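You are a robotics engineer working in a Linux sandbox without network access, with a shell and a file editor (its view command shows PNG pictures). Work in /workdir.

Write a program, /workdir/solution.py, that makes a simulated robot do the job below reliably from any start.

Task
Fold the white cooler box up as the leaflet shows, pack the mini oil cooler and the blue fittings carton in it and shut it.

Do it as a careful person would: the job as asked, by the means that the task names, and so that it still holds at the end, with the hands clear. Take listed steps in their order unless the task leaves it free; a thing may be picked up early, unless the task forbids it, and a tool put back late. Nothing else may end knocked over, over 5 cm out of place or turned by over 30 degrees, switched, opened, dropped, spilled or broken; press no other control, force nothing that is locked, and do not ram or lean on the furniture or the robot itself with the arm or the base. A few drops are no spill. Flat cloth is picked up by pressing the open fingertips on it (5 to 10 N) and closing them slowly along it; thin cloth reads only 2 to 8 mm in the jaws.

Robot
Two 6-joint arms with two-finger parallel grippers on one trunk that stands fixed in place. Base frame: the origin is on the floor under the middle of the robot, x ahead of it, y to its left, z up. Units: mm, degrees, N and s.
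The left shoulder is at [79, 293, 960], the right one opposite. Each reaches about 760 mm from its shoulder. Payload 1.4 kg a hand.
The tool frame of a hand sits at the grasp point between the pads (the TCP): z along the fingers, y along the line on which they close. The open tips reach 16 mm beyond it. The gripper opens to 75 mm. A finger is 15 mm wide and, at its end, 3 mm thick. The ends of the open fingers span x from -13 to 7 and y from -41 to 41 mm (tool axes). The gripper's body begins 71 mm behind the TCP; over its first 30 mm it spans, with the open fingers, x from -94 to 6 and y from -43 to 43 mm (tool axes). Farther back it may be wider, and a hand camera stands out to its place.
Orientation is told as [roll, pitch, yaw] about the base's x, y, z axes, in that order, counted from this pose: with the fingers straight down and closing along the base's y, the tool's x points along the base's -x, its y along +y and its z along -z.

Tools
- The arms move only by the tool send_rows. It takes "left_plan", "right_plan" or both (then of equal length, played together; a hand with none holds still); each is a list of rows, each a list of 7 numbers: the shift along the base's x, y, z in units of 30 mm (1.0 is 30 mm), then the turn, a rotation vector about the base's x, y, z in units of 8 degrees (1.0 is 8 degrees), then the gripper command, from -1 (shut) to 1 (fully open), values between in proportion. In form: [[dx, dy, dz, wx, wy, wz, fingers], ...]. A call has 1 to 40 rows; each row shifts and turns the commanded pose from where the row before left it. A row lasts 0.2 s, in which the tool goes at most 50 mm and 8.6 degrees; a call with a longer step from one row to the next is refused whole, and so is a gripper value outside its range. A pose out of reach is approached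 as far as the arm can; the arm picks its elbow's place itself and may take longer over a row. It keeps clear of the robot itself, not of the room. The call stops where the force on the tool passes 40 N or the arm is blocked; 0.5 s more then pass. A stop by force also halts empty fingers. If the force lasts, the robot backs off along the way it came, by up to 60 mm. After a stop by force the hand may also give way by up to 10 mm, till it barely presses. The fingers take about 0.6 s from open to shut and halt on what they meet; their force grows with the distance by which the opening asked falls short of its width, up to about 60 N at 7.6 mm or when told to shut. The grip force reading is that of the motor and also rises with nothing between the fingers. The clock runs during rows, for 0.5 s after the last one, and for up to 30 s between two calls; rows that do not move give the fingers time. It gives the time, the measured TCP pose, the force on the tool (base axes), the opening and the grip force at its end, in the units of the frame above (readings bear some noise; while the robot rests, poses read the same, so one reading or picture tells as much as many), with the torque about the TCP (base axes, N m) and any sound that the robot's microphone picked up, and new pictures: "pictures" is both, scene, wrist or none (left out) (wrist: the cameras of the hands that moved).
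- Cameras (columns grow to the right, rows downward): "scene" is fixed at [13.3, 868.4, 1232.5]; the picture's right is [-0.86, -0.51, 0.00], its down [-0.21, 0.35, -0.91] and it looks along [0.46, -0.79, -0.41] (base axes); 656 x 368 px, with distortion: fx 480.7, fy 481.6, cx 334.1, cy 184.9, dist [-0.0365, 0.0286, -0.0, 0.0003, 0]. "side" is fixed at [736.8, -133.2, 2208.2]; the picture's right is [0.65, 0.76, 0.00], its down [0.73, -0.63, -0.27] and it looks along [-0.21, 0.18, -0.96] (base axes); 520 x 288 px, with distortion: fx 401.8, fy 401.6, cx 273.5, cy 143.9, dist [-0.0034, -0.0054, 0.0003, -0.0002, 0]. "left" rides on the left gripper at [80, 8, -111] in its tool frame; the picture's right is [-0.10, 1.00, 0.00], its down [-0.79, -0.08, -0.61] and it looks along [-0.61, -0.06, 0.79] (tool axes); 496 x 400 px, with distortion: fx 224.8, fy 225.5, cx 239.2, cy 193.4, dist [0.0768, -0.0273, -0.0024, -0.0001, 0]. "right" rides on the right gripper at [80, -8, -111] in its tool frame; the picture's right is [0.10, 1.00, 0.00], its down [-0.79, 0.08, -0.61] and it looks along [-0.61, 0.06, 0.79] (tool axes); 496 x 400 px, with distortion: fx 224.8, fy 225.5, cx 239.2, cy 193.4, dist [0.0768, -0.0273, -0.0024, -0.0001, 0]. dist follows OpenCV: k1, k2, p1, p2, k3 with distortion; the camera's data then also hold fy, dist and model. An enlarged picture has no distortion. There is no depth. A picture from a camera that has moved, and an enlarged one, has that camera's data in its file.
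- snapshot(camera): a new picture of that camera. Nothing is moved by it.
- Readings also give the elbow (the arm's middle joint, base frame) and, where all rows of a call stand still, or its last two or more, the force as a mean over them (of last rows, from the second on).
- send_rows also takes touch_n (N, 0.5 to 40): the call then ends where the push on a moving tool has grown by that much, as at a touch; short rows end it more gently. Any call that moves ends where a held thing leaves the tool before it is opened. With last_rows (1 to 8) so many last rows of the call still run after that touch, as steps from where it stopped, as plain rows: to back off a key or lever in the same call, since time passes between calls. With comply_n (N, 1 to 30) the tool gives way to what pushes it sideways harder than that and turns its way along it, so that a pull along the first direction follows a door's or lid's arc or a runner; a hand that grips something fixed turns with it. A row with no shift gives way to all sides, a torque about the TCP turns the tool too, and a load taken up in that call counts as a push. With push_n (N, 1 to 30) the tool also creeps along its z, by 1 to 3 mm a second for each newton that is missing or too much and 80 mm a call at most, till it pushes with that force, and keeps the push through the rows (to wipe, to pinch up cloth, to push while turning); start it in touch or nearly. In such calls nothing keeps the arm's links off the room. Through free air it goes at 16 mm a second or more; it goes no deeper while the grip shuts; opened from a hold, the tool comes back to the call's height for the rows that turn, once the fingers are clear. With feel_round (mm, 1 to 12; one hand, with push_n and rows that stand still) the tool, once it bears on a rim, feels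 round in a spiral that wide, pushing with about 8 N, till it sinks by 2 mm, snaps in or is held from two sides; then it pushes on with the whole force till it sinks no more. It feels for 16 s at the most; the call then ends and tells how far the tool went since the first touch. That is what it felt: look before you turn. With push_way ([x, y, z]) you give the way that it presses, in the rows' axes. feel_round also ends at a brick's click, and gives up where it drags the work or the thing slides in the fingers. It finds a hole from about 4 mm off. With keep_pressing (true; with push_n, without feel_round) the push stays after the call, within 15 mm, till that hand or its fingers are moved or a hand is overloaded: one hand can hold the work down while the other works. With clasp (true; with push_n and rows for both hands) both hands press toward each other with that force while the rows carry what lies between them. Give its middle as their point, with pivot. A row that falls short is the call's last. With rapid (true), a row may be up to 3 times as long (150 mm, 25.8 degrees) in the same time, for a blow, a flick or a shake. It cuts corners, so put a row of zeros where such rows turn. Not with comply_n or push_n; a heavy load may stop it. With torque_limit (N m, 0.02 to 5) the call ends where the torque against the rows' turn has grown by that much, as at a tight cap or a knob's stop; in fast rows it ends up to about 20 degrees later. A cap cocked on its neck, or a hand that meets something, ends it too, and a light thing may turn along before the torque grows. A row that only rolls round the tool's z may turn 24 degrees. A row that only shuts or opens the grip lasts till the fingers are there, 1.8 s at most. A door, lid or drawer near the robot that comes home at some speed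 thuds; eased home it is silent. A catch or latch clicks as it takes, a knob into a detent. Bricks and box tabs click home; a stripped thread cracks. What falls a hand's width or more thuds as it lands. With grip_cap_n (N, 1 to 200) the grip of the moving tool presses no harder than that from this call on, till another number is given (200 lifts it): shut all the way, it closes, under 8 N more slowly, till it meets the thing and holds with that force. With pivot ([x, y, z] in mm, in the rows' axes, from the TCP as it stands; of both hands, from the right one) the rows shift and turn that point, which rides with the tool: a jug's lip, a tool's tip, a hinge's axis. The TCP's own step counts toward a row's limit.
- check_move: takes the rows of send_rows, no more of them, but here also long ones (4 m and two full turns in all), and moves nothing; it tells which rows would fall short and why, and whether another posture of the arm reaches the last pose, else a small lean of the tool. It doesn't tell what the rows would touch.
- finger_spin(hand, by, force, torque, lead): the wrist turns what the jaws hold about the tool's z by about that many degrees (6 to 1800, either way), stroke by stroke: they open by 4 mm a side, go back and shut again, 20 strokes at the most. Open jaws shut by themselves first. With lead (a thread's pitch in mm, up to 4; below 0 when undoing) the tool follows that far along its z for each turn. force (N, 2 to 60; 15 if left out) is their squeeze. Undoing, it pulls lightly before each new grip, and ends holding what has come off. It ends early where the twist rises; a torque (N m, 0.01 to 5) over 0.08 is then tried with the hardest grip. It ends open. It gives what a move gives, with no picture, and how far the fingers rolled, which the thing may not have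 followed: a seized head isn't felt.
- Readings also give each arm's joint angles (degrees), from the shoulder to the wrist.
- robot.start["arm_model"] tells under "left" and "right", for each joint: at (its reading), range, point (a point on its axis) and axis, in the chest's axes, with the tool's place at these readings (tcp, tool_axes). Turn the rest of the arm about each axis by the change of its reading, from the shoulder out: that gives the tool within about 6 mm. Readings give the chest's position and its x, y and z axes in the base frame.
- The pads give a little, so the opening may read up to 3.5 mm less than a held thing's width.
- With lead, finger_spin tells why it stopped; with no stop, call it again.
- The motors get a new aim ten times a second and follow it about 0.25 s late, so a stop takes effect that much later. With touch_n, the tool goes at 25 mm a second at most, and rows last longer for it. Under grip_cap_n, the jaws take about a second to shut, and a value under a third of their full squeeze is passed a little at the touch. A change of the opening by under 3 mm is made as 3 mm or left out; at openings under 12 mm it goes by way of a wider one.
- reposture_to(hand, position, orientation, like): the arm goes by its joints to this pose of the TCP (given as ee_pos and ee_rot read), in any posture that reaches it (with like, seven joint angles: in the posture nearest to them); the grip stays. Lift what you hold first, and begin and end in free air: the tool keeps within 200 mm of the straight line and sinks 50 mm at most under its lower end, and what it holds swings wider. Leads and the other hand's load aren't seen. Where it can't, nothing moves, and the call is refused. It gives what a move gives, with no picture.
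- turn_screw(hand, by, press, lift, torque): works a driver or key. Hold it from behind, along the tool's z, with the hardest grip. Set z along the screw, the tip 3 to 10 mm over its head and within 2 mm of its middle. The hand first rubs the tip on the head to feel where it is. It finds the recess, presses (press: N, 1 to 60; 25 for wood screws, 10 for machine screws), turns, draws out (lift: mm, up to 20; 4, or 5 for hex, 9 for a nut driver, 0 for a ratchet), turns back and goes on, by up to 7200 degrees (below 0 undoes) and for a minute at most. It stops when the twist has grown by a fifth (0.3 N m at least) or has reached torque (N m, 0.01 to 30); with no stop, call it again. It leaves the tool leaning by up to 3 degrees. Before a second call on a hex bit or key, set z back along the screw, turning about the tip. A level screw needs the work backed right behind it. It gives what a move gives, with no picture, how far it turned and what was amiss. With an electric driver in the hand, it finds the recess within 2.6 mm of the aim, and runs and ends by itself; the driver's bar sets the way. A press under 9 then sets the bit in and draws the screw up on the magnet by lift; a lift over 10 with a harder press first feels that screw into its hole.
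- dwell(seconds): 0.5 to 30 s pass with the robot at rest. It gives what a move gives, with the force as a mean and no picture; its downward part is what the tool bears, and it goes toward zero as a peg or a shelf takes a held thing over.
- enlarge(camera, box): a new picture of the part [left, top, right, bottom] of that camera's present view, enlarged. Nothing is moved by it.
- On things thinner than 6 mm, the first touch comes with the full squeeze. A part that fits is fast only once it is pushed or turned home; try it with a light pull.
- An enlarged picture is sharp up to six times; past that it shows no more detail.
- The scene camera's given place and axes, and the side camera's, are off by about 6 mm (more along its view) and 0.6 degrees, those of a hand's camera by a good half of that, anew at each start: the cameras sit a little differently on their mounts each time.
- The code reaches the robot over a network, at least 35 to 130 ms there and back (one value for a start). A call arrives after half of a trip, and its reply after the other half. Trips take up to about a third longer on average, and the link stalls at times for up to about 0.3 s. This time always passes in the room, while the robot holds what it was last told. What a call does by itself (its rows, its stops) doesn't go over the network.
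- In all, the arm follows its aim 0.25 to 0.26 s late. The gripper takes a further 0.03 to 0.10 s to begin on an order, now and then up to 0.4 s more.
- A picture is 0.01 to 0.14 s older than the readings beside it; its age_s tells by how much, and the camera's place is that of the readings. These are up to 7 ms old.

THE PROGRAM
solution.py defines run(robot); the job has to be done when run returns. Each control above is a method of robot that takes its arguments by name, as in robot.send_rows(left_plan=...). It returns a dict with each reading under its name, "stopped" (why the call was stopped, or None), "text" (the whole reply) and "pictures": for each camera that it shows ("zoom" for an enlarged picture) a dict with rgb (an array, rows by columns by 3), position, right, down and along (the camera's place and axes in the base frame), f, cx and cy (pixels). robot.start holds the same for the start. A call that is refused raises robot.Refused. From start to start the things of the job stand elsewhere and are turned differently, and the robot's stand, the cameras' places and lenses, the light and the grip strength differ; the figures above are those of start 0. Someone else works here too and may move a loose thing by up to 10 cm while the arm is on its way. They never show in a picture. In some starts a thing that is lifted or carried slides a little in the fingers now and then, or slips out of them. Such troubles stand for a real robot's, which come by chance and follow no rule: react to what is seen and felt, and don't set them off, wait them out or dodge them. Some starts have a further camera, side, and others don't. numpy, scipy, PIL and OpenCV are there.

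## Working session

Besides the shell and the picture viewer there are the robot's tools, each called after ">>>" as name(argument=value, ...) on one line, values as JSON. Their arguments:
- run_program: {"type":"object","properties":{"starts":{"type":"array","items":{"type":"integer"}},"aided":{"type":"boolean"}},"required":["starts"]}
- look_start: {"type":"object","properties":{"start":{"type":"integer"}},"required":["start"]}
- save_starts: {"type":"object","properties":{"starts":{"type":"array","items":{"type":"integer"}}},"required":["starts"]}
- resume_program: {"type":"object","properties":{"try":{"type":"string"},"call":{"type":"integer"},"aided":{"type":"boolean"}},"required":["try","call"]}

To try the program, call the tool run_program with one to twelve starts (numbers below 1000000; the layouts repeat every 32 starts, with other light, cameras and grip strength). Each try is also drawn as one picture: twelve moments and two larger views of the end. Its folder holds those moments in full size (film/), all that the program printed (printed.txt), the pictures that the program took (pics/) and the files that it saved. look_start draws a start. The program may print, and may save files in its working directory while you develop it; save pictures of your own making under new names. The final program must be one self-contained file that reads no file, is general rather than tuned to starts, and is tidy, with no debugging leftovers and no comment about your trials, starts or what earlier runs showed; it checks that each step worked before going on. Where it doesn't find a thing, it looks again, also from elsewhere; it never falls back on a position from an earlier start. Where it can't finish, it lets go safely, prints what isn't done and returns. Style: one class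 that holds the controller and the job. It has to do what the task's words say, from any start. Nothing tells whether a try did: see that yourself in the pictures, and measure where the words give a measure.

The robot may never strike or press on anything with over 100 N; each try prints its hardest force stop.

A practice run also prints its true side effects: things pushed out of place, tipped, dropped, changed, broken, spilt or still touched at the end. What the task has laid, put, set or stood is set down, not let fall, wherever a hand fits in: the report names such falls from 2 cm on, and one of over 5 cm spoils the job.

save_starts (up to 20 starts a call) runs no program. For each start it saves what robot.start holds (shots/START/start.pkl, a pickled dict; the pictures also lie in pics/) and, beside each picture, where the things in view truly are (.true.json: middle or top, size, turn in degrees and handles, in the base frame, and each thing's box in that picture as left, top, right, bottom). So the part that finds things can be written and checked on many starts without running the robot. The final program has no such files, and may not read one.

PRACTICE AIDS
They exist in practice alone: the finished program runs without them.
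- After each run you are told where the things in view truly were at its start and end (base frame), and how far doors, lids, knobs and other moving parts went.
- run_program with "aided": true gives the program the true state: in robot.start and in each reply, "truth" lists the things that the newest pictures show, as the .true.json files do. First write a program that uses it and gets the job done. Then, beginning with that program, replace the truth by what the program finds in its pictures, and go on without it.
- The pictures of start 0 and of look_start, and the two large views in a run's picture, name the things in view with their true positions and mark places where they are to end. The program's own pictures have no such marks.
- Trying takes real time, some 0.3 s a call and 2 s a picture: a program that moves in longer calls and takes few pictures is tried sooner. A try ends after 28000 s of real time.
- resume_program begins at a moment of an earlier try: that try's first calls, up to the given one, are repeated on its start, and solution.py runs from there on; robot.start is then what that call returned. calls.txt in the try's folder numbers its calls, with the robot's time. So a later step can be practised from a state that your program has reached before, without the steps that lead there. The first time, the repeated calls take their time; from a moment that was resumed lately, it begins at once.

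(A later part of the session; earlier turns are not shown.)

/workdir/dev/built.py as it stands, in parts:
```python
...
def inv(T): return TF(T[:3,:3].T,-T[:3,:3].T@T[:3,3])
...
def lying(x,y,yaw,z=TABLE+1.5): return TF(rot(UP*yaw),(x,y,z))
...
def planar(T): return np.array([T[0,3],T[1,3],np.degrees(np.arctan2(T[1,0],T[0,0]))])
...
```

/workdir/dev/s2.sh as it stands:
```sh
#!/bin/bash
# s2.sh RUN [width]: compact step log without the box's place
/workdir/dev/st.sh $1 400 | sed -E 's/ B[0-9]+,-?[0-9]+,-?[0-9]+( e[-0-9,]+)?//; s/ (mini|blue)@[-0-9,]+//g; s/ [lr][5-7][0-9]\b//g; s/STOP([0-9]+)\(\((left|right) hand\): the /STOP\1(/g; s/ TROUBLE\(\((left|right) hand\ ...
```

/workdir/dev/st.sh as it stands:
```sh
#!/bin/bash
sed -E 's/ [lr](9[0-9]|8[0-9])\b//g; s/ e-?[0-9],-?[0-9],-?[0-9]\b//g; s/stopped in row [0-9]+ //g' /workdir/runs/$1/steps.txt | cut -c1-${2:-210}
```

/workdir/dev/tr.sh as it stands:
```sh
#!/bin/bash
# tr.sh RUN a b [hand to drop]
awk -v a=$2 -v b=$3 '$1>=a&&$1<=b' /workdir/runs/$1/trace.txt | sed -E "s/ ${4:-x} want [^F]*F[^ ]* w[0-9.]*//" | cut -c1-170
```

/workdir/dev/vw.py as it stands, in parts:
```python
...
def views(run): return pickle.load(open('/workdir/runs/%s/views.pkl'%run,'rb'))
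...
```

>>> run_program(starts=[4,10,11,13], aided=true)

```text
start 4: the program ran to its end; ended at 908 s after 583 calls; force stops 0; side effects: none; picture: runs/081_start4/film.png
truly, at the start (base frame, mm): white cooler box middle [341.0, 77.0, 741.0], turned -64.0 degrees; mini oil cooler middle [477.0, -191.0, 753.0], turned 104.0 degrees; white cooler box inside top [342.0, 78.0, 743.0], turned -64.0 degrees; blue fittings carton middle [317.0, -184.0, 753.0], turned 137.0 degrees; white cooler box left side middle [291.0, 179.0, 741.0], turned to 0.0 degrees (shut 90.0, open 0.0); white cooler box front wall middle [256.0, 35.0, 741.0], turned to -0.0 degrees (shut 90.0, open 0.0); white cooler box left front ear middle [204.0, 137.0, 741.0], turned to -0.0 degrees (shut 90.0, open 0.0); white cooler box back wall middle [425.0, 118.0, 741.0], turned to -0.0 degrees (shut 90.0, open 0.0); white cooler box left back ear middle [375.0, 220.0, 741.0], turned to 0.0 degrees (shut 90.0, open 0.0); white cooler box wall top middle [233.0, 24.0, 741.0], turned to -0.0 degrees (shut 90.0, open 0.0); white cooler box inner wall middle [210.0, 13.0, 741.0], turned to -0.0 degrees (shut 90.0, open 0.0); white cooler box right side middle [391.0, -26.0, 741.0], turned to 0.0 degrees (shut 90.0, open 0.0); white cooler box right front ear middle [304.0, -68.0, 741.0], turned to -0.0 degrees (shut 90.0, open 0.0); white cooler box right back ear middle [475.0, 16.0, 741.0], turned to 0.0 degrees (shut 90.0, open 0.0); white cooler box lid middle [505.0, 157.0, 741.0], turned to -0.0 degrees (shut 90.0, open 0.0); white cooler box left lid wing middle [462.0, 252.0, 741.0], turned to 0.0 degrees (shut 90.0, open 0.0)
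truly, at the end (base frame, mm): white cooler box middle [411.0, 10.0, 741.0], turned 10.0 degrees; mini oil cooler middle [407.0, 36.0, 756.0], turned 11.0 degrees; white cooler box inside top [411.0, 12.0, 743.0], turned 10.0 degrees; blue fittings carton middle [393.0, -21.0, 756.0], turned -170.0 degrees; white cooler box left back ear middle [334.0, 66.0, 764.0], turned to 89.4 degrees (shut 90.0, open 0.0); white cooler box back wall middle [398.0, 82.0, 764.0], turned to 87.5 degrees (shut 90.0, open 0.0); white cooler box left front ear middle [362.0, -69.0, 764.0], turned to 89.6 degrees (shut 90.0, open 0.0); white cooler box wall top middle [424.0, -57.0, 787.0], turned to 79.8 degrees (shut 90.0, open 0.0); white cooler box lid middle [410.0, 17.0, 784.0], turned to 95.0 degrees (shut 90.0, open 0.0); white cooler box front wall middle [424.0, -60.0, 764.0], turned to 89.5 degrees (shut 90.0, open 0.0); white cooler box inner wall middle [423.0, -54.0, 766.0], turned to 99.2 degrees (shut 90.0, open 0.0); white cooler box right back ear middle [464.0, 89.0, 764.0], turned to 89.4 degrees (shut 90.0, open 0.0); white cooler box left lid wing middle [326.0, -1.0, 767.0], turned to 94.1 degrees (shut 90.0, open 0.0); white cooler box lid flap middle [422.0, -49.0, 763.0], turned to 84.7 degrees (shut 90.0, open 0.0); white cooler box left side middle [321.0, -6.0, 764.0], turned to 89.6 degrees (shut 90.0, open 0.0); white cooler box right front ear middle [486.0, -46.0, 764.0], turned to 89.6 degrees (shut 90.0, open 0.0)
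truly, parts that move: white cooler box left side turns from 90 (shut) to 0 (open) degrees: 0 at the start, 0 to 147.8 on the way, 89.6 at the end; white cooler box front wall turns from 90 (shut) to 0 (open) degrees: -0 at the start, -0.3 to 90.8 on the way, 89.5 at the end; white cooler box left front ear turns from 90 (shut) to 0 (open) degrees: -0 at the start, -27.8 to 152.1 on the way, 89.6 at the end; white cooler box back wall turns from 90 (shut) to 0 (open) degrees: -0 at the start, -0.7 to 90.6 on the way, 87.5 at the end; white cooler box left back ear turns from 90 (shut) to 0 (open) degrees: 0 at the start, -27.8 to 151.1 on the way, 89.4 at the end; white cooler box wall top turns from 90 (shut) to 0 (open) degrees: -0 at the start, -0 to 98 on the way, 79.8 at the end; white cooler box inner wall turns from 90 (shut) to 0 (open) degrees: -0 at the start, -0 to 107.6 on the way, 99.2 at the end; white cooler box right side turns from 90 (shut) to 0 (open) degrees: 0 at the start, -0.1 to 142.4 on the way, 89.6 at the end
 DONE t902 real 1511

start 10: the program ran to its end; ended at 829 s after 527 calls; force stops 0; side effects: none; picture: runs/081_start10/film.png
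truly, at the start (base frame, mm): white cooler box middle [433.0, -16.0, 741.0], turned -72.0 degrees; mini oil cooler middle [583.0, -263.0, 753.0], turned 40.0 degrees; white cooler box inside top [435.0, -15.0, 743.0], turned -72.0 degrees; blue fittings carton middle [413.0, -254.0, 753.0], turned 122.0 degrees; folded blue t-shirt middle [482.0, 516.0, 769.0], turned -89.0 degrees; folded blue t-shirt middle [490.0, 507.0, 749.0], turned -91.0 degrees; white cooler box right front ear middle [377.0, -154.0, 741.0], turned to -0.0 degrees (shut 90.0, open 0.0); white cooler box inner wall middle [295.0, -61.0, 741.0], turned to 0.0 degrees (shut 90.0, open 0.0); white cooler box wall top middle [319.0, -53.0, 741.0], turned to -0.0 degrees (shut 90.0, open 0.0); white cooler box right side middle [469.0, -124.0, 741.0], turned to 0.0 degrees (shut 90.0, open 0.0); white cooler box front wall middle [344.0, -45.0, 741.0], turned to -0.0 degrees (shut 90.0, open 0.0); white cooler box left side middle [397.0, 93.0, 741.0], turned to 0.0 degrees (shut 90.0, open 0.0); white cooler box left back ear middle [486.0, 122.0, 741.0], turned to 0.0 degrees (shut 90.0, open 0.0); white cooler box left front ear middle [306.0, 62.0, 741.0], turned to -0.0 degrees (shut 90.0, open 0.0); white cooler box right back ear middle [558.0, -94.0, 741.0], turned to 0.0 degrees (shut 90.0, open 0.0); white cooler box left lid wing middle [577.0, 142.0, 741.0], turned to 0.0 degrees (shut 90.0, open 0.0)
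truly, at the end (base frame, mm): white cooler box middle [407.0, 14.0, 741.0], turned 10.0 degrees; mini oil cooler middle [402.0, 40.0, 756.0], turned 10.0 degrees; white cooler box inside top [407.0, 16.0, 743.0], turned 10.0 degrees; blue fittings carton middle [390.0, -16.0, 756.0], turned -169.0 degrees; white cooler box left back ear middle [330.0, 70.0, 764.0], turned to 89.7 degrees (shut 90.0, open 0.0); white cooler box left front ear middle [357.0, -64.0, 764.0], turned to 89.6 degrees (shut 90.0, open 0.0); white cooler box back wall middle [395.0, 86.0, 764.0], turned to 87.5 degrees (shut 90.0, open 0.0); white cooler box wall top middle [419.0, -53.0, 787.0], turned to 80.5 degrees (shut 90.0, open 0.0); white cooler box lid middle [406.0, 21.0, 783.0], turned to 95.4 degrees (shut 90.0, open 0.0); white cooler box front wall middle [420.0, -56.0, 764.0], turned to 89.4 degrees (shut 90.0, open 0.0); white cooler box inner wall middle [418.0, -49.0, 766.0], turned to 98.5 degrees (shut 90.0, open 0.0); white cooler box left lid wing middle [322.0, 4.0, 766.0], turned to 94.1 degrees (shut 90.0, open 0.0); white cooler box right back ear middle [460.0, 93.0, 764.0], turned to 89.7 degrees (shut 90.0, open 0.0); white cooler box lid flap middle [418.0, -45.0, 762.0], turned to 84.3 degrees (shut 90.0, open 0.0); white cooler box left side middle [317.0, -2.0, 764.0], turned to 89.7 degrees (shut 90.0, open 0.0); white cooler box right front ear middle [481.0, -42.0, 764.0], turned to 89.6 degrees (shut 90.0, open 0.0)
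truly, parts that move: white cooler box right front ear turns from 90 (shut) to 0 (open) degrees: -0 at the start, -29.4 to 150.6 on the way, 89.6 at the end; white cooler box inner wall turns from 90 (shut) to 0 (open) degrees: 0 at the start, 0 to 110.3 on the way, 98.5 at the end; white cooler box wall top turns from 90 (shut) to 0 (open) degrees: -0 at the start, -0 to 98.3 on the way, 80.5 at the end; white cooler box right side turns from 90 (shut) to 0 (open) degrees: 0 at the start, 0 to 148.6 on the way, 89.7 at the end; white cooler box front wall turns from 90 (shut) to 0 (open) degrees: -0 at the start, -0.3 to 90.6 on the way, 89.4 at the end; white cooler box left side turns from 90 (shut) to 0 (open) degrees: 0 at the start, 0 to 148.3 on the way, 89.7 at the end; white cooler box left back ear turns from 90 (shut) to 0 (open) degrees: 0 at the start, -28.6 to 151.7 on the way, 89.7 at the end; white cooler box left front ear turns from 90 (shut) to 0 (open) degrees: -0 at the start, -28 to 151.3 on the way, 89.6 at the end
 DONE t822 real 1395

start 11: the program ran to its end; ended at 939 s after 575 calls; force stops 0; side effects: none; picture: runs/081_start11/film.png
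truly, at the start (base frame, mm): white cooler box middle [401.0, 101.0, 741.0], turned -122.0 degrees; mini oil cooler middle [316.0, -157.0, 753.0], turned 82.0 degrees; white cooler box inside top [403.0, 100.0, 743.0], turned -122.0 degrees; blue fittings carton middle [491.0, -129.0, 753.0], turned -38.0 degrees; white cooler box front wall middle [321.0, 150.0, 741.0], turned to -0.0 degrees (shut 90.0, open 0.0); white cooler box wall top middle [299.0, 164.0, 741.0], turned to -0.0 degrees (shut 90.0, open 0.0); white cooler box inner wall middle [277.0, 177.0, 741.0], turned to -0.0 degrees (shut 90.0, open 0.0); white cooler box left front ear middle [379.0, 249.0, 741.0], turned to -0.0 degrees (shut 90.0, open 0.0); white cooler box left side middle [461.0, 198.0, 741.0], turned to 0.0 degrees (shut 90.0, open 0.0); white cooler box right front ear middle [259.0, 54.0, 741.0], turned to -0.0 degrees (shut 90.0, open 0.0); white cooler box right back ear middle [422.0, -45.0, 741.0], turned to 0.0 degrees (shut 90.0, open 0.0); white cooler box right side middle [342.0, 4.0, 741.0], turned to 0.0 degrees (shut 90.0, open 0.0); white cooler box back wall middle [482.0, 51.0, 741.0], turned to -0.0 degrees (shut 90.0, open 0.0); white cooler box right lid wing middle [505.0, -85.0, 741.0], turned to 0.0 degrees (shut 90.0, open 0.0); white cooler box left back ear middle [541.0, 149.0, 741.0], turned to 0.0 degrees (shut 90.0, open 0.0); white cooler box lid middle [558.0, 5.0, 741.0], turned to -0.0 degrees (shut 90.0, open 0.0)
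truly, at the end (base frame, mm): white cooler box middle [396.0, -109.0, 741.0], turned 17.0 degrees; mini oil cooler middle [369.0, -87.0, 756.0], turned 19.0 degrees; white cooler box inside top [395.0, -107.0, 743.0], turned 17.0 degrees; blue fittings carton middle [357.0, -153.0, 756.0], turned 18.0 degrees; white cooler box wall top middle [416.0, -174.0, 787.0], turned to 79.6 degrees (shut 90.0, open 0.0); white cooler box left front ear middle [356.0, -193.0, 765.0], turned to 89.7 degrees (shut 90.0, open 0.0); white cooler box inner wall middle [415.0, -171.0, 766.0], turned to 99.3 degrees (shut 90.0, open 0.0); white cooler box front wall middle [417.0, -178.0, 764.0], turned to 89.5 degrees (shut 90.0, open 0.0); white cooler box left side middle [308.0, -136.0, 764.0], turned to 88.6 degrees (shut 90.0, open 0.0); white cooler box left back ear middle [312.0, -62.0, 765.0], turned to 86.4 degrees (shut 90.0, open 0.0); white cooler box right front ear middle [477.0, -156.0, 765.0], turned to 89.6 degrees (shut 90.0, open 0.0); white cooler box right side middle [484.0, -82.0, 764.0], turned to 88.7 degrees (shut 90.0, open 0.0); white cooler box back wall middle [368.0, -19.0, 741.0], turned to 0.0 degrees (shut 90.0, open 0.0); white cooler box right back ear middle [439.0, -22.0, 765.0], turned to 85.2 degrees (shut 90.0, open 0.0); white cooler box left lid wing middle [261.0, 44.0, 758.0], turned to 101.0 degrees (shut 90.0, open 0.0); white cooler box lid middle [342.0, 66.0, 742.0], turned to -0.0 degrees (shut 90.0, open 0.0)
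truly, parts that move: white cooler box front wall turns from 90 (shut) to 0 (open) degrees: -0 at the start, -0.3 to 90.6 on the way, 89.5 at the end; white cooler box wall top turns from 90 (shut) to 0 (open) degrees: -0 at the start, -0.1 to 98 on the way, 79.6 at the end; white cooler box inner wall turns from 90 (shut) to 0 (open) degrees: -0 at the start, -0 to 108.9 on the way, 99.3 at the end; white cooler box left front ear turns from 90 (shut) to 0 (open) degrees: -0 at the start, -26.6 to 151.9 on the way, 89.7 at the end; white cooler box left side turns from 90 (shut) to 0 (open) degrees: 0 at the start, 0 to 147.3 on the way, 88.6 at the end; white cooler box right front ear turns from 90 (shut) to 0 (open) degrees: -0 at the start, -27.9 to 147.2 on the way, 89.6 at the end; white cooler box right back ear turns from 90 (shut) to 0 (open) degrees: 0 at the start, -28.6 to 148.3 on the way, 85.2 at the end; white cooler box right side turns from 90 (shut) to 0 (open) degrees: 0 at the start, 0 to 148.3 on the way, 88.7 at the end
 UNFINISHED Unfinished('pack the blue fittings carton') t903 real 1569

start 13: the program ran to its end; ended at 784 s after 495 calls; force stops 0; side effects: none; picture: runs/081_start13/film.png
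truly, at the start (base frame, mm): white cooler box middle [382.0, 23.0, 741.0], turned -27.0 degrees; mini oil cooler middle [566.0, -169.0, 753.0], turned 166.0 degrees; white cooler box inside top [383.0, 24.0, 743.0], turned -27.0 degrees; blue fittings carton middle [400.0, -263.0, 753.0], turned 25.0 degrees; white cooler box left side middle [280.0, 75.0, 741.0], turned to 0.0 degrees (shut 90.0, open 0.0); white cooler box left front ear middle [236.0, -11.0, 741.0], turned to -0.0 degrees (shut 90.0, open 0.0); white cooler box left back ear middle [323.0, 158.0, 741.0], turned to 0.0 degrees (shut 90.0, open 0.0); white cooler box front wall middle [339.0, -61.0, 741.0], turned to -0.0 degrees (shut 90.0, open 0.0); white cooler box back wall middle [425.0, 107.0, 741.0], turned to -0.0 degrees (shut 90.0, open 0.0); white cooler box wall top middle [327.0, -84.0, 741.0], turned to -0.0 degrees (shut 90.0, open 0.0); white cooler box inner wall middle [315.0, -107.0, 741.0], turned to 0.0 degrees (shut 90.0, open 0.0); white cooler box left lid wing middle [375.0, 236.0, 741.0], turned to 0.0 degrees (shut 90.0, open 0.0); white cooler box lid middle [466.0, 186.0, 741.0], turned to 0.0 degrees (shut 90.0, open 0.0); white cooler box right side middle [483.0, -30.0, 741.0], turned to 0.0 degrees (shut 90.0, open 0.0); white cooler box right front ear middle [439.0, -115.0, 741.0], turned to -0.0 degrees (shut 90.0, open 0.0); white cooler box right back ear middle [526.0, 54.0, 741.0], turned to 0.0 degrees (shut 90.0, open 0.0)
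truly, at the end (base frame, mm): white cooler box middle [404.0, 9.0, 741.0], turned 10.0 degrees; mini oil cooler middle [399.0, 36.0, 756.0], turned -169.0 degrees; white cooler box inside top [404.0, 11.0, 743.0], turned 10.0 degrees; blue fittings carton middle [389.0, -20.0, 756.0], turned 9.0 degrees; white cooler box left back ear middle [327.0, 65.0, 764.0], turned to 89.9 degrees (shut 90.0, open 0.0); white cooler box back wall middle [391.0, 81.0, 764.0], turned to 87.5 degrees (shut 90.0, open 0.0); white cooler box left front ear middle [354.0, -69.0, 764.0], turned to 89.6 degrees (shut 90.0, open 0.0); white cooler box wall top middle [416.0, -58.0, 787.0], turned to 79.3 degrees (shut 90.0, open 0.0); white cooler box lid middle [403.0, 16.0, 783.0], turned to 95.4 degrees (shut 90.0, open 0.0); white cooler box front wall middle [416.0, -62.0, 764.0], turned to 89.5 degrees (shut 90.0, open 0.0); white cooler box inner wall middle [415.0, -55.0, 766.0], turned to 99.6 degrees (shut 90.0, open 0.0); white cooler box right back ear middle [457.0, 88.0, 764.0], turned to 89.8 degrees (shut 90.0, open 0.0); white cooler box left lid wing middle [319.0, -1.0, 766.0], turned to 94.2 degrees (shut 90.0, open 0.0); white cooler box lid flap middle [414.0, -50.0, 762.0], turned to 84.3 degrees (shut 90.0, open 0.0); white cooler box left side middle [314.0, -7.0, 764.0], turned to 89.7 degrees (shut 90.0, open 0.0); white cooler box right front ear middle [478.0, -47.0, 764.0], turned to 89.6 degrees (shut 90.0, open 0.0)
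truly, parts that move: white cooler box left side turns from 90 (shut) to 0 (open) degrees: 0 at the start, 0 to 143.9 on the way, 89.7 at the end; white cooler box left front ear turns from 90 (shut) to 0 (open) degrees: -0 at the start, -17.5 to 150.9 on the way, 89.6 at the end; white cooler box left back ear turns from 90 (shut) to 0 (open) degrees: 0 at the start, -17.9 to 151.4 on the way, 89.9 at the end; white cooler box front wall turns from 90 (shut) to 0 (open) degrees: -0 at the start, -0.2 to 90.7 on the way, 89.5 at the end; white cooler box back wall turns from 90 (shut) to 0 (open) degrees: -0 at the start, -0.5 to 90.6 on the way, 87.5 at the end; white cooler box wall top turns from 90 (shut) to 0 (open) degrees: -0 at the start, -0 to 98 on the way, 79.3 at the end; white cooler box inner wall turns from 90 (shut) to 0 (open) degrees: 0 at the start, 0 to 106.8 on the way, 99.6 at the end; white cooler box left lid wing turns from 90 (shut) to 0 (open) degrees: 0 at the start, 0 to 162.2 on the way, 94.2 at the end
 DONE t778 real 1326
```

```bash
cd /workdir; for n in 4 10 13; do echo == $n; dev/s2.sh 081_start$n 170 | tail -n +2; done
```

```text
== 4
 >355,75,-50 >365,150,-90 >355,75,-50 slid to 355,75,-50 [25 t36]
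 nipRS:R(48,-7,1,50) r43 RS26-1 [36 t55]
 turnRS:R(0,-12,1,15) RS85-1 [53 t102]
 >365,150,-90 carry:L(RS,20,15,-1) [67 t120]
 nipLS:L(0,0,-1,50) LS26+0 [80 t140]
 turnLS:L(0,12,-1,15) LS88-0 LF-13+3 LB-13+3 [95 t186]
 >352,35,9 shiftmin:R(0,1,180,24) r0! r0! [113 t214]
 shiftblu:R(0,-1,0,24) r0! r0! [132 t240]
 carry:R(RS,20,30,-1) [144 t257]
 earRF:R(-12,1,0,152) RF88+0 [165 t292]
 earLF:R(0,-1,28,152) LF87-0 [183 t328]
 earLB:R(0,-1,0,152) NOTALLOWED TROUBLE(the robot has no room for this posture) [199 t355]
 earLB:R(0,-1,28,152) LB87-0 [220 t394]
 earRB:L(0,1,0,152) RB87+1 [237 t430]
 nipWT:R(26,-7,1,42) WT7-4 [250 t451]
 nipWT:R(26,0,1,42) WT16-3 RF82+6 [263 t470]
 hoistWT:R(0,0,1,15,75) FW38+1 RF86-1 [279 t499]
 roll:R(20,0,-1) HEARD(click, click) DECIDE(90,80,99) FW90-0 WT79+1 IW100-1 RS89+1 RF90+0 [315 t546]
 shiftmin:R(0,-1,0,24) r0! r0! [331 t572]
 shiftblu:R(0,-1,0,24) [351 t596]
 >528,70,54 carry:L(RS,20,-15,1) l48! [364 t615]
 nipRW:L(0,0,-1,50) RW26+1 [379 t636]
 turnRW:L(0,12,-1,28) RW93+0 [393 t663]
 nipLW:L(0,0,1,50) LW26-3 [408 t685]
 turnLW:L(-20,0,1,15) LW96-1 [424 t712]
 nipTK:L(0,0,-1,34) TK17+1 [439 t734]
 turnTK:L(-30,-22,-1,28) SHORT442(row 2 (row 2: the arm would meet the robot's body; short by 11.0 mm and 0.0 degrees)) TROUBLE(a row fell short) [445 t744]
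 >535,25,53 carry:L(LS,20,-15,1) [456 t761]
 turnTK:L(30,-12,-1,15) TK52-3 [469 t781]
 >410,10,10 carry:L(LS,20,-15,1) [484 t799]
 [485 t799]
 liftTK:L(0,15,-1,0.72) BW26+0 TK46+6 [506 t834]
 [508 t834]
 push:L(0,0,-90,32) tuck:R(0,12,-1) stop:L(0,0,-1) DECIDE(88,95,86) BW88-0 RS90+5 LID95+1 TK85+1 [553 t902]
 DONE
== 10
 >355,-10,-62 >375,90,-102 >355,-10,-62 STOP21(arm was blocked) [26 t38]
 nipRS:R(48,0,1,50) r43 RS25-0 [41 t59]
 turnRS:R(0,-12,1,15) RF-14+1 RS89-1 RB-14+4 [57 t105]
 >428,-20,-46 carry:R(RS,20,15,-1) [67 t118]
 nipLS:R(48,0,-1,50) LS18+0 [78 t136]
 turnLS:R(0,22,-1,15) LS88+0 LB-14+0 LF-13+0 [95 t183]
 >360,10,8+via carry:L(LS,20,0,1) [109 t202]
 carry:L(LS,20,0,1) [119 t214]
 earRF:R(0,1,0,152) RF87+0 [138 t250]
 earLF:R(0,-1,28,152) LF88-0 [157 t287]
 earLB:R(0,-1,0,152)! r31! LB88+0 [175 t326]
 earRB:L(0,1,0,152) RB88+0 [195 t365]
 nipWT:R(26,-7,1,42) IW6-0 WT8-0 [206 t385]
 hoistWT:R(0,-12,1,15,75) FW37+2 [223 t416]
 roll:R(20,0,-1) HEARD(click, click) DECIDE(90,80,99) IW99+0 WT80+0 FW89-0 [253 t463]
 shiftmin:R(24,-1,0,24) r0! r0! [273 t494]
 shiftblu:R(0,-1,0,24) r0! r0! [293 t517]
 >530,0,50 carry:L(RS,20,-30,1) l44 [307 t538]
 nipRW:L(0,0,-1,50) l23 RW26-0 [322 t560]
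 turnRW:L(0,12,-1,28) RW97+1 [338 t586]
 nipLW:L(0,0,1,50) LW26-0 [350 t604]
 turnLW:L(0,0,1,28) LW96+0 [364 t629]
 nipTK:L(0,0,1,34) TK16-8 [379 t651]
 nipTK:L(0,0,-1,34) TK28-0 [394 t676]
 turnTK:L(0,-12,-1,15) SHORT397(row 2 (row 2: the arm would meet the robot's body; short by 8.0 mm and 0.0 degrees)) TROUBLE(a row fell short) SHORT398(row 1 (row 1: the 
 turnTK:L(30,-12,-1,15) TK52-3 [416 t702]
 >410,10,10 carry:R(LS,20,0,-1) [431 t723]
 [432 t723]
 liftTK:L(0,15,-1,0.72) BW26+0 TK44+6 [451 t756]
 [453 t756]
 push:L(0,0,-90,32) tuck:R(0,12,-1) stop:L(0,0,-1) DECIDE(89,93,61) RS90+6 BW88-0 LID95+2 TK84-18 [500 t822]
 DONE
== 13
 >365,30,-55 >375,90,-102 >365,30,-55 slid to 365,30,-55 [25 t36]
 nipRS:R(48,0,1,50) RS26-1 [38 t56]
 turnRS:R(48,-12,1,15) RS88-1 RF-13+0 RB-13+0 [53 t102]
 >428,-20,-46 carry:R(RS,20,15,-1) [66 t117]
 nipLS:R(48,0,-1,50) LS26-0 [79 t136]
 turnLS:R(0,22,-1,15) LS86+1 LF-6-3 LB-7+1 [94 t183]
 >360,10,8 carry:L(LS,20,0,1) [108 t202]
 earRF:R(0,1,0,152) RF86+0 [127 t240]
 earLF:R(0,-1,28,152) LF87-0 [145 t272]
 earLB:R(0,-1,0,152) LB88+0 [160 t308]
 earRB:L(0,1,0,152) RB86+0 [177 t344]
 nipWT:R(26,-7,1,42) WT7+1 IW9-2 [189 t365]
 hoistWT:R(0,0,1,15,75) FW38+1 [204 t392]
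 roll:R(20,0,-1) HEARD(click, click) DECIDE(90,80,99) LS89-2 FW90-1 WT79+2 IW100-1 RF90+0 [234 t438]
 shiftmin:R(12,-1,0,24) r0! r0! [254 t467]
 shiftblu:R(0,-1,0,24) [274 t491]
 >530,0,50 carry:L(RS,-25,-30,1) [288 t508]
 nipRW:L(0,0,-1,50) l34 RW26-0 [301 t528]
 turnRW:L(0,12,-1,28) STOP314(held thing left ) RW96+0 [317 t554]
 nipLW:L(0,0,1,50) LW26-0 [330 t574]
 turnLW:L(0,0,1,28) STOP344(held thing left ) LW96-0 [347 t601]
 nipTK:L(0,0,1,34) TK16+1 [360 t623]
 turnTK:L(30,-12,-1,28) TK52-2 [374 t646]
 >410,10,10 carry:R(LS,20,0,-1) [387 t664]
 [388 t664]
 shiftmin:L(0,-1,0,10) [404 t686]
 liftTK:L(0,15,-1,0.72) BW26+0 TK46+5 [423 t715]
 [425 t715]
 push:L(0,0,-90,32) tuck:R(0,12,-1) stop:L(0,0,-1) DECIDE(88,96,86) BW88+1 LID95+1 RS90+7 RB90-3 TK84+2 [469 t778]
 DONE
```

```bash
cd /workdir; dev/st.sh 081_start11 250 | tail -n +12
```

```text
 earLF:R(-12,-1,28,152) B343,42,9 e10,-8,-1 LF88-0 [183 t324]
 earLB:R(0,-1,0,152) r38! r37! NOTALLOWED TROUBLE(the robot has no room for this posture) r49! B344,41,9 e10,-7,-1 [199 t353]
 earLB:R(0,-1,28,152) r72 r78 B343,41,9 e10,-7,-1 LB87+0 [220 t393]
 earRB:L(0,1,0,152) l62 l70 B343,41,9 e11,-7,-1 RB86+0 [239 t431]
 nipWT:R(26,-7,1,42) r78 STOP248((right hand): the held thing lef) TROUBLE((right hand): the held) B338,44,9 e11,-6,-1 WT6-4 [251 t448]
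 nipWT:R(26,0,1,42) r79 B338,43,9 e11,-8,-1 WT16-2 [264 t468]
 hoistWT:R(0,0,1,15,75) r50 r66 B339,42,10 e11,-7,-1 FW37+1 [281 t500]
 roll:R(-20,25,-1) r65 r47! HEARD(click, click) DECIDE(90,80,99) r69 B339,42,10 e11,-7,-1 FW90-1 WT80+1 IW100-1 RF90+0 [315 t544]
 shiftmin:R(24,-1,0,24) r0! mini@589,-104,753,30,0 r0! mini@334,65,756,10,0 B339,42,10 e12,-7,-1 [334 t576]
 shiftblu:R(0,-1,0,24) r16! blue@440,-195,753,0,0 r4! r70 blue@325,9,756,10,0 B339,42,10 e12,-7,-1 [352 t597]
 >528,70,54 carry:L(RS,20,-15,1) l61 l69 B510,74,53 e16,-9,-1 [364 t616]
 nipRW:L(0,0,-1,50) l37 B510,75,53 e12,-6,-1 RW26+0 [378 t637]
 turnRW:L(0,30,-1,15) B517,76,53 e12,-9,-1 RW96+1 [395 t666]
 nipLW:L(0,0,1,50) B517,76,53 e10,-10,-1 LW27-0 [410 t687]
 turnLW:L(0,0,1,15) l66 B508,65,54 e11,-8,-1 LW101-0 [427 t715]
 nipTK:L(0,0,1,34) l65 B508,65,55 e13,-7,-1 TK17-10 [440 t736]
 nipTK:L(0,0,-1,34) l70 l56 l78 B508,64,54 e13,-9,-1 TK28-2 [455 t761]
 turnTK:L(30,-12,-1,15) SHORT458(row 2 (row 2: the arm would meet the robot's body; short by 17.0 mm and 0.0 degrees)) TROUBLE(a row fell short) B508,64,54 e14,-9,-1 [461 t769]
 turnTK:L(0,-12,-1,28) l64 l77 B514,63,55 e13,-9,-1 TK52-1 [478 t789]
 >410,50,10 carry:R(LS,20,0,-1) r68 r59 r66 B403,65,12 e10,-9,-1 [493 t811]
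 r63 blue!15 blue@360,30,756,13,0 mini@378,89,756,13,0 e20,1,1 B403,65,12 e11,-8,-1 [494 t811]
 shiftblu:L(0,-1,0,10) l64 blue@360,30,756,13,0 l52 TROUBLE(the blue fittings carton is not in the f) l68 blue@361,25,756,13,0 B403,64,12 e12,-8,-1 [507 t831]
 dragblu:L(0,15,0) l69 blue@361,25,756,13,0 l70 l76 blue!15 blue@353,-89,756,14,0 B394,-48,14 e11,-10,-1 [518 t856]
 dragblu:R(0,15,0) r77 blue@353,-89,756,14,0 r74 r69 blue@444,-151,756,25,0 B476,-103,24 e11,-11,-1 [530 t882]
 dragblu:R(0,15,0) r71 blue@444,-151,756,25,0 r66 r72 blue@357,-153,756,18,0 B396,-109,17 e11,-10,-1 [539 t903]
 r71 B396,-109,17 e11,-10,-1 [540 t903]
 r69 B396,-109,17 e11,-10,-1 [541 t903]
 r71 B396,-109,17 e11,-10,-1 [542 t903]
 r69 B396,-109,17 e11,-10,-1 [543 t903]
 UNFINISHED Unfinished('pack the blue fittings carton')
```

```bash
cd /workdir; cat > dev/gr.py <<'E'
"""goods relative to the box per view"""
from vw import *
for run in sys.argv[1:]:
    was=''
    for r in views(run):
        if r['tb'] is None or r['tf'].get('FW',0)<80: continue
        B=inv(lying(*r['tb'])); t=' '.join('%s %s'%(n[:4],np.round(planar(B@lying(g[0],g[1],g[3])))) for n,g in sorted(r['tg'].items()))
        if t!=was: print(run,r['n'],t)
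        was=t
E
cd dev; python3 gr.py 081_start11 | awk 'NR%2==0' | cut -c12-100 | paste - - ; cd ..; dev/tr.sh 081_start11 480 507
```

```text
 317 blue [  60. -250.  -10.] mini [ 222. -185.   20.]	 336 blue [  60. -250.  -10.] mini [-1. 24.  0.]
 364 blue [-19. -30.  -0.] mini [-2. 24. -0.]	 395 blue [-20. -29.   0.] mini [-2. 25.  0.]
 429 blue [-49. -27.   1.] mini [-20.  27.   2.]	 455 blue [-49. -26.   1.] mini [-20.  28.   2.]
 467 blue [-49. -26.   1.] mini [-20.  28.   2.]	 493 blue [-49. -25.   1.] mini [-20.  29.   1.]
 507 blue [-49. -29.   1.] mini [-20.  29.   1.]	 530 blue [-49. -31.   1.] mini [-19.  28.   1.]
481 t798 r want -93,20,59 at -95,18,51 F-2,2,-1 w25.6 |  B514,63,55 t0
482 t799 r want -93,20,59 at -97,20,49 F-2,1,1 w25.6 |  B514,63,55 t0
483 t800 r want -93,20,59 at -92,20,63 F-1,1,-1 w25.6 |  B514,63,55 t0
485 t801 r want -93,20,59 at -93,20,63 F-1,0,-1 w25.6 |  B514,63,55 t0
486 t802 r want -93,20,59 at -91,19,63 F1,-1,0 w25.6 |  B514,63,55 t0
487 t802 r want -93,20,59 at -95,19,57 F3,-1,-1 w25.6 |  B514,63,55 t0
488 t804 r want -92,20,27 at -92,20,28 F-0,-1,-1 w25.6 |  B514,63,55 t0
489 t808 r want -92,20,27 at -86,25,27 F-2,-0,2 w2.2 | LS89 B405,66,12 t0
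490 t808 r want -92,20,27 at -87,25,27 F-4,-3,-2 w2.2 |  B404,65,12 t0
491 t810 r want -93,20,59 at -97,19,54 F-0,-1,1 w21.8 |  B403,65,12 t0
492 t811 r want -93,20,72 at -97,19,67 F0,2,1 w21.8 |  B403,65,12 t0
495 t818 l want -49,-26,72 at -51,-23,74 F-0,-2,-0 w44.5 r want -115,-361,158 at -113,-363,158 F-2,-0,-0 w21.8 |  B403,65,12 t0
497 t819 l want -52,-26,47 at -55,-25,48 F1,-2,-0 w44.5 |  B403,65,12 t0
498 t820 l want -52,-26,47 at -51,-25,45 F2,-1,-0 w44.5 |  B403,65,12 t0
499 t821 l want -52,-26,47 at -52,-26,45 F0,-1,-0 w44.5 |  B403,65,12 t0
501 t822 l want -52,-26,47 at -52,-26,45 F-1,0,-1 w44.5 |  B403,65,12 t0
502 t823 l want -52,-26,47 at -52,-25,46 F1,0,-0 w44.5 |  B403,65,12 t0
503 t824 l want -52,-26,11 at -48,-30,28 F0,-0,-8 w44.5 |  B403,65,12 t0
504 t828 l want -52,-26,11 at -49,-26,28 F-0,-1,-9 w0.0 |  B403,64,12 t0
505 t830 l want -52,-26,44 at -52,-24,43 F1,-0,1 w12.2 |  B403,64,12 t0
506 t831 l want -52,-26,72 at -51,-27,72 F0,-1,-0 w12.2 |  B403,64,12 t0
```

```bash
cd /workdir; dev/tr.sh 081_start11 396 428 r; cd dev; python3 gr.py 081_start13 | cut -c12-100 | awk '{k=$3" "$4" "$5} 1' | sed -n '3,40p' | awk 'NR%3==0' | paste - -; cd ..;  dev/tr.sh 081_start13 310 347 r | grep -v "|  B"
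```

```text
396 t668 l want -81,195,73 at -78,197,76 F0,-2,-0 w49.3 |  B517,76,53 t0
398 t670 l want -81,195,14 at -80,195,15 F-0,1,-1 w49.3 |  B517,76,53 t0
399 t671 l want -81,195,14 at -82,195,13 F1,0,-1 w49.3 |  B517,76,53 t0
400 t671 l want -81,195,14 at -81,196,12 F-1,2,1 w49.3 |  B517,76,53 t0
402 t673 l want -81,195,14 at -81,196,12 F0,-1,2 w49.3 |  B517,76,53 t0
403 t674 l want -81,195,14 at -81,193,15 F-0,-1,1 w49.3 |  B517,76,53 t0
404 t674 l want -81,195,14 at -81,193,15 F0,2,1 w49.3 |  B517,76,53 t0
405 t676 l want -81,195,2 at -82,195,1 F-1,-1,-21 w49.3 |  B517,76,53 t0
406 t680 l want -81,195,2 at -79,193,-4 F6,-0,-20 w32.6 | LW54 B517,76,53 t0
408 t686 l want -81,195,36 at -80,192,37 F-0,0,1 w57.0 | LW27 B517,76,53 t0
409 t687 l want -81,195,72 at -80,193,71 F-1,0,1 w57.0 |  B517,76,53 t0
411 t690 l want -120,195,72 at -120,194,71 F-0,0,-0 w22.1 |  B517,76,53 t0
413 t692 l want -120,195,26 at -119,195,31 F-0,1,-3 w22.1 |  B517,76,53 t0
414 t692 l want -120,195,26 at -119,197,29 F1,0,-3 w22.1 |  B517,76,53 t0
415 t693 l want -120,195,26 at -118,196,28 F0,4,-4 w22.1 |  B517,76,53 t0
417 t694 l want -120,195,26 at -118,196,28 F1,3,-3 w22.1 |  B517,76,53 t0
418 t695 l want -120,195,26 at -118,196,28 F1,4,-5 w22.1 |  B517,76,53 t0
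419 t696 l want -120,195,26 at -118,196,28 F-0,1,-4 w22.1 |  B517,76,53 t0
420 t698 l want -105,195,13 at -103,199,19 F1,4,-5 w22.1 | LW25 B519,77,51 t0
421 t702 l want -71,195,15 at -71,192,20 F-2,-3,-8 w1.9 | LW140 B520,84,58 t0
422 t704 l want -68,195,10 at -61,192,2 F-2,-3,-27 w4.5 | LW170 B520,84,58 t0
424 t712 l want -84,195,22 at -89,194,23 F-2,2,-7 w5.4 | BW1 LID-3 B500,62,59 t35
425 t714 l want -80,195,51 at -84,193,47 F1,-1,1 w19.8 | BW0 LID-0 LW102 B508,65,54 t0
426 t715 l want -80,195,72 at -83,191,68 F-0,-0,2 w19.8 |  B508,65,54 t0
428 t719 l want 0,244,73 at -1,240,69 F0,2,1 w48.6 |  B508,65,54 t0
 274 blue [-21. -28.  -1.] mini [  8.  26. 180.]	 301 blue [-20. -28.  -1.] mini [  9.  26. 179.]
 347 blue [-20. -27.  -1.] mini [   9.   26. -180.]	 387 blue [-20. -26.  -0.] mini [  9.  27. 180.]
 433 blue [-19. -26.  -0.] mini [   0.   28. -179.]	 467 blue [-20. -26.  -1.] mini [  -0.   27. -179.]
311 t541 l want 73,195,13 at 71,193,16 F2,-0,-5 w2.0 | RW138 B517,-16,48 t0
312 t543 l want 70,195,8 at 62,194,1 F2,-0,-24 w6.1 | RW162 B517,-16,48 t0
314 STOPTEXT time: 551.8 | left_ee_pos: [417.9, 166.6, 773.9] | left_ee_rot: [35.9, -9.5, -48.6] | left_wrist_force: [0.8, -0.6, 0.9] | left_moment: [0.01, 0.05, -0.09] |
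314 t552 l want 85,195,19 at 79,194,18 F-0,1,-1 w2.7 | RW124 B517,-15,48 t0
315 t554 l want 65,194,47 at 66,193,46 F-0,2,1 w14.6 | RW96 B517,-16,48 t0
326 t567 l want -81,195,2 at -78,193,-6 F6,-2,-18 w32.6 | LW53 B517,-16,49 t0
328 t573 l want -81,195,36 at -80,193,38 F0,0,1 w58.0 | LW26 B517,-16,48 t0
341 t588 l want -73,195,13 at -69,194,16 F-1,-4,-5 w2.0 | LW137 B518,-16,49 t0
342 t590 l want -70,195,8 at -60,194,1 F-2,-2,-25 w6.5 | LW162 B518,-16,49 t0
344 STOPTEXT time: 598.2 | left_ee_pos: [317.8, 60.2, 770.2] | left_ee_rot: [-34.4, 1.9, -41.1] | left_wrist_force: [-0.5, -0.5, 0.5] | left_moment: [0.01, -0.03, 0.02] |
344 t598 l want -85,195,19 at -83,197,16 F1,-0,-0 w2.7 | LW125 B514,-16,50 t0
345 t600 l want -69,197,44 at -69,197,42 F0,1,0 w14.6 | LW96 B515,-15,49 t0
```

```bash
cd /workdir; grep -h "turnLW" runs/07[5-9]*/steps.txt runs/08*/steps.txt | sed -E 's/ [lr][0-9]+!?//g' | cut -c1-120; cd dev; python3 vw.py 081_start11 410 412 416 427
```

```text
 turnLW:L(0,0,1,15) B530,95,61 e12,-11,-1 LW98+0 [420 t685]
 turnLW:L(-20,0,1,15) B528,59,51 e1,11,1 LW94+0 [444 t719]
 turnLW:L(-20,0,1,15) B529,57,52 e-1,4,1 LW94-0 [440 t732]
 turnLW:L(-20,0,1,15) B515,52,53 e10,12,2 LW95-0 [548 t854]
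 turnLW:L(-20,0,1,15) B524,56,51 e8,10,1 LW96-1 [414 t654]
 turnLW:L(0,0,1,28) B523,62,53 e2,5,1 LW95+0 [480 t762]
 turnLW:L(0,0,1,28) B516,-9,49 e10,4,1 LW96+0 [364 t629]
 turnLW:L(0,0,1,15) B508,65,54 e11,-8,-1 LW101-0 [427 t715]
 turnLW:L(0,0,1,28) STOP344(stopped in row 5 (left hand): the held thing left ) TROUBLE(stopped in row 5 (left hand): th
 turnLW:L(-20,0,1,15) B534,69,54 e0,3,0 LW96-1 [424 t712]
```

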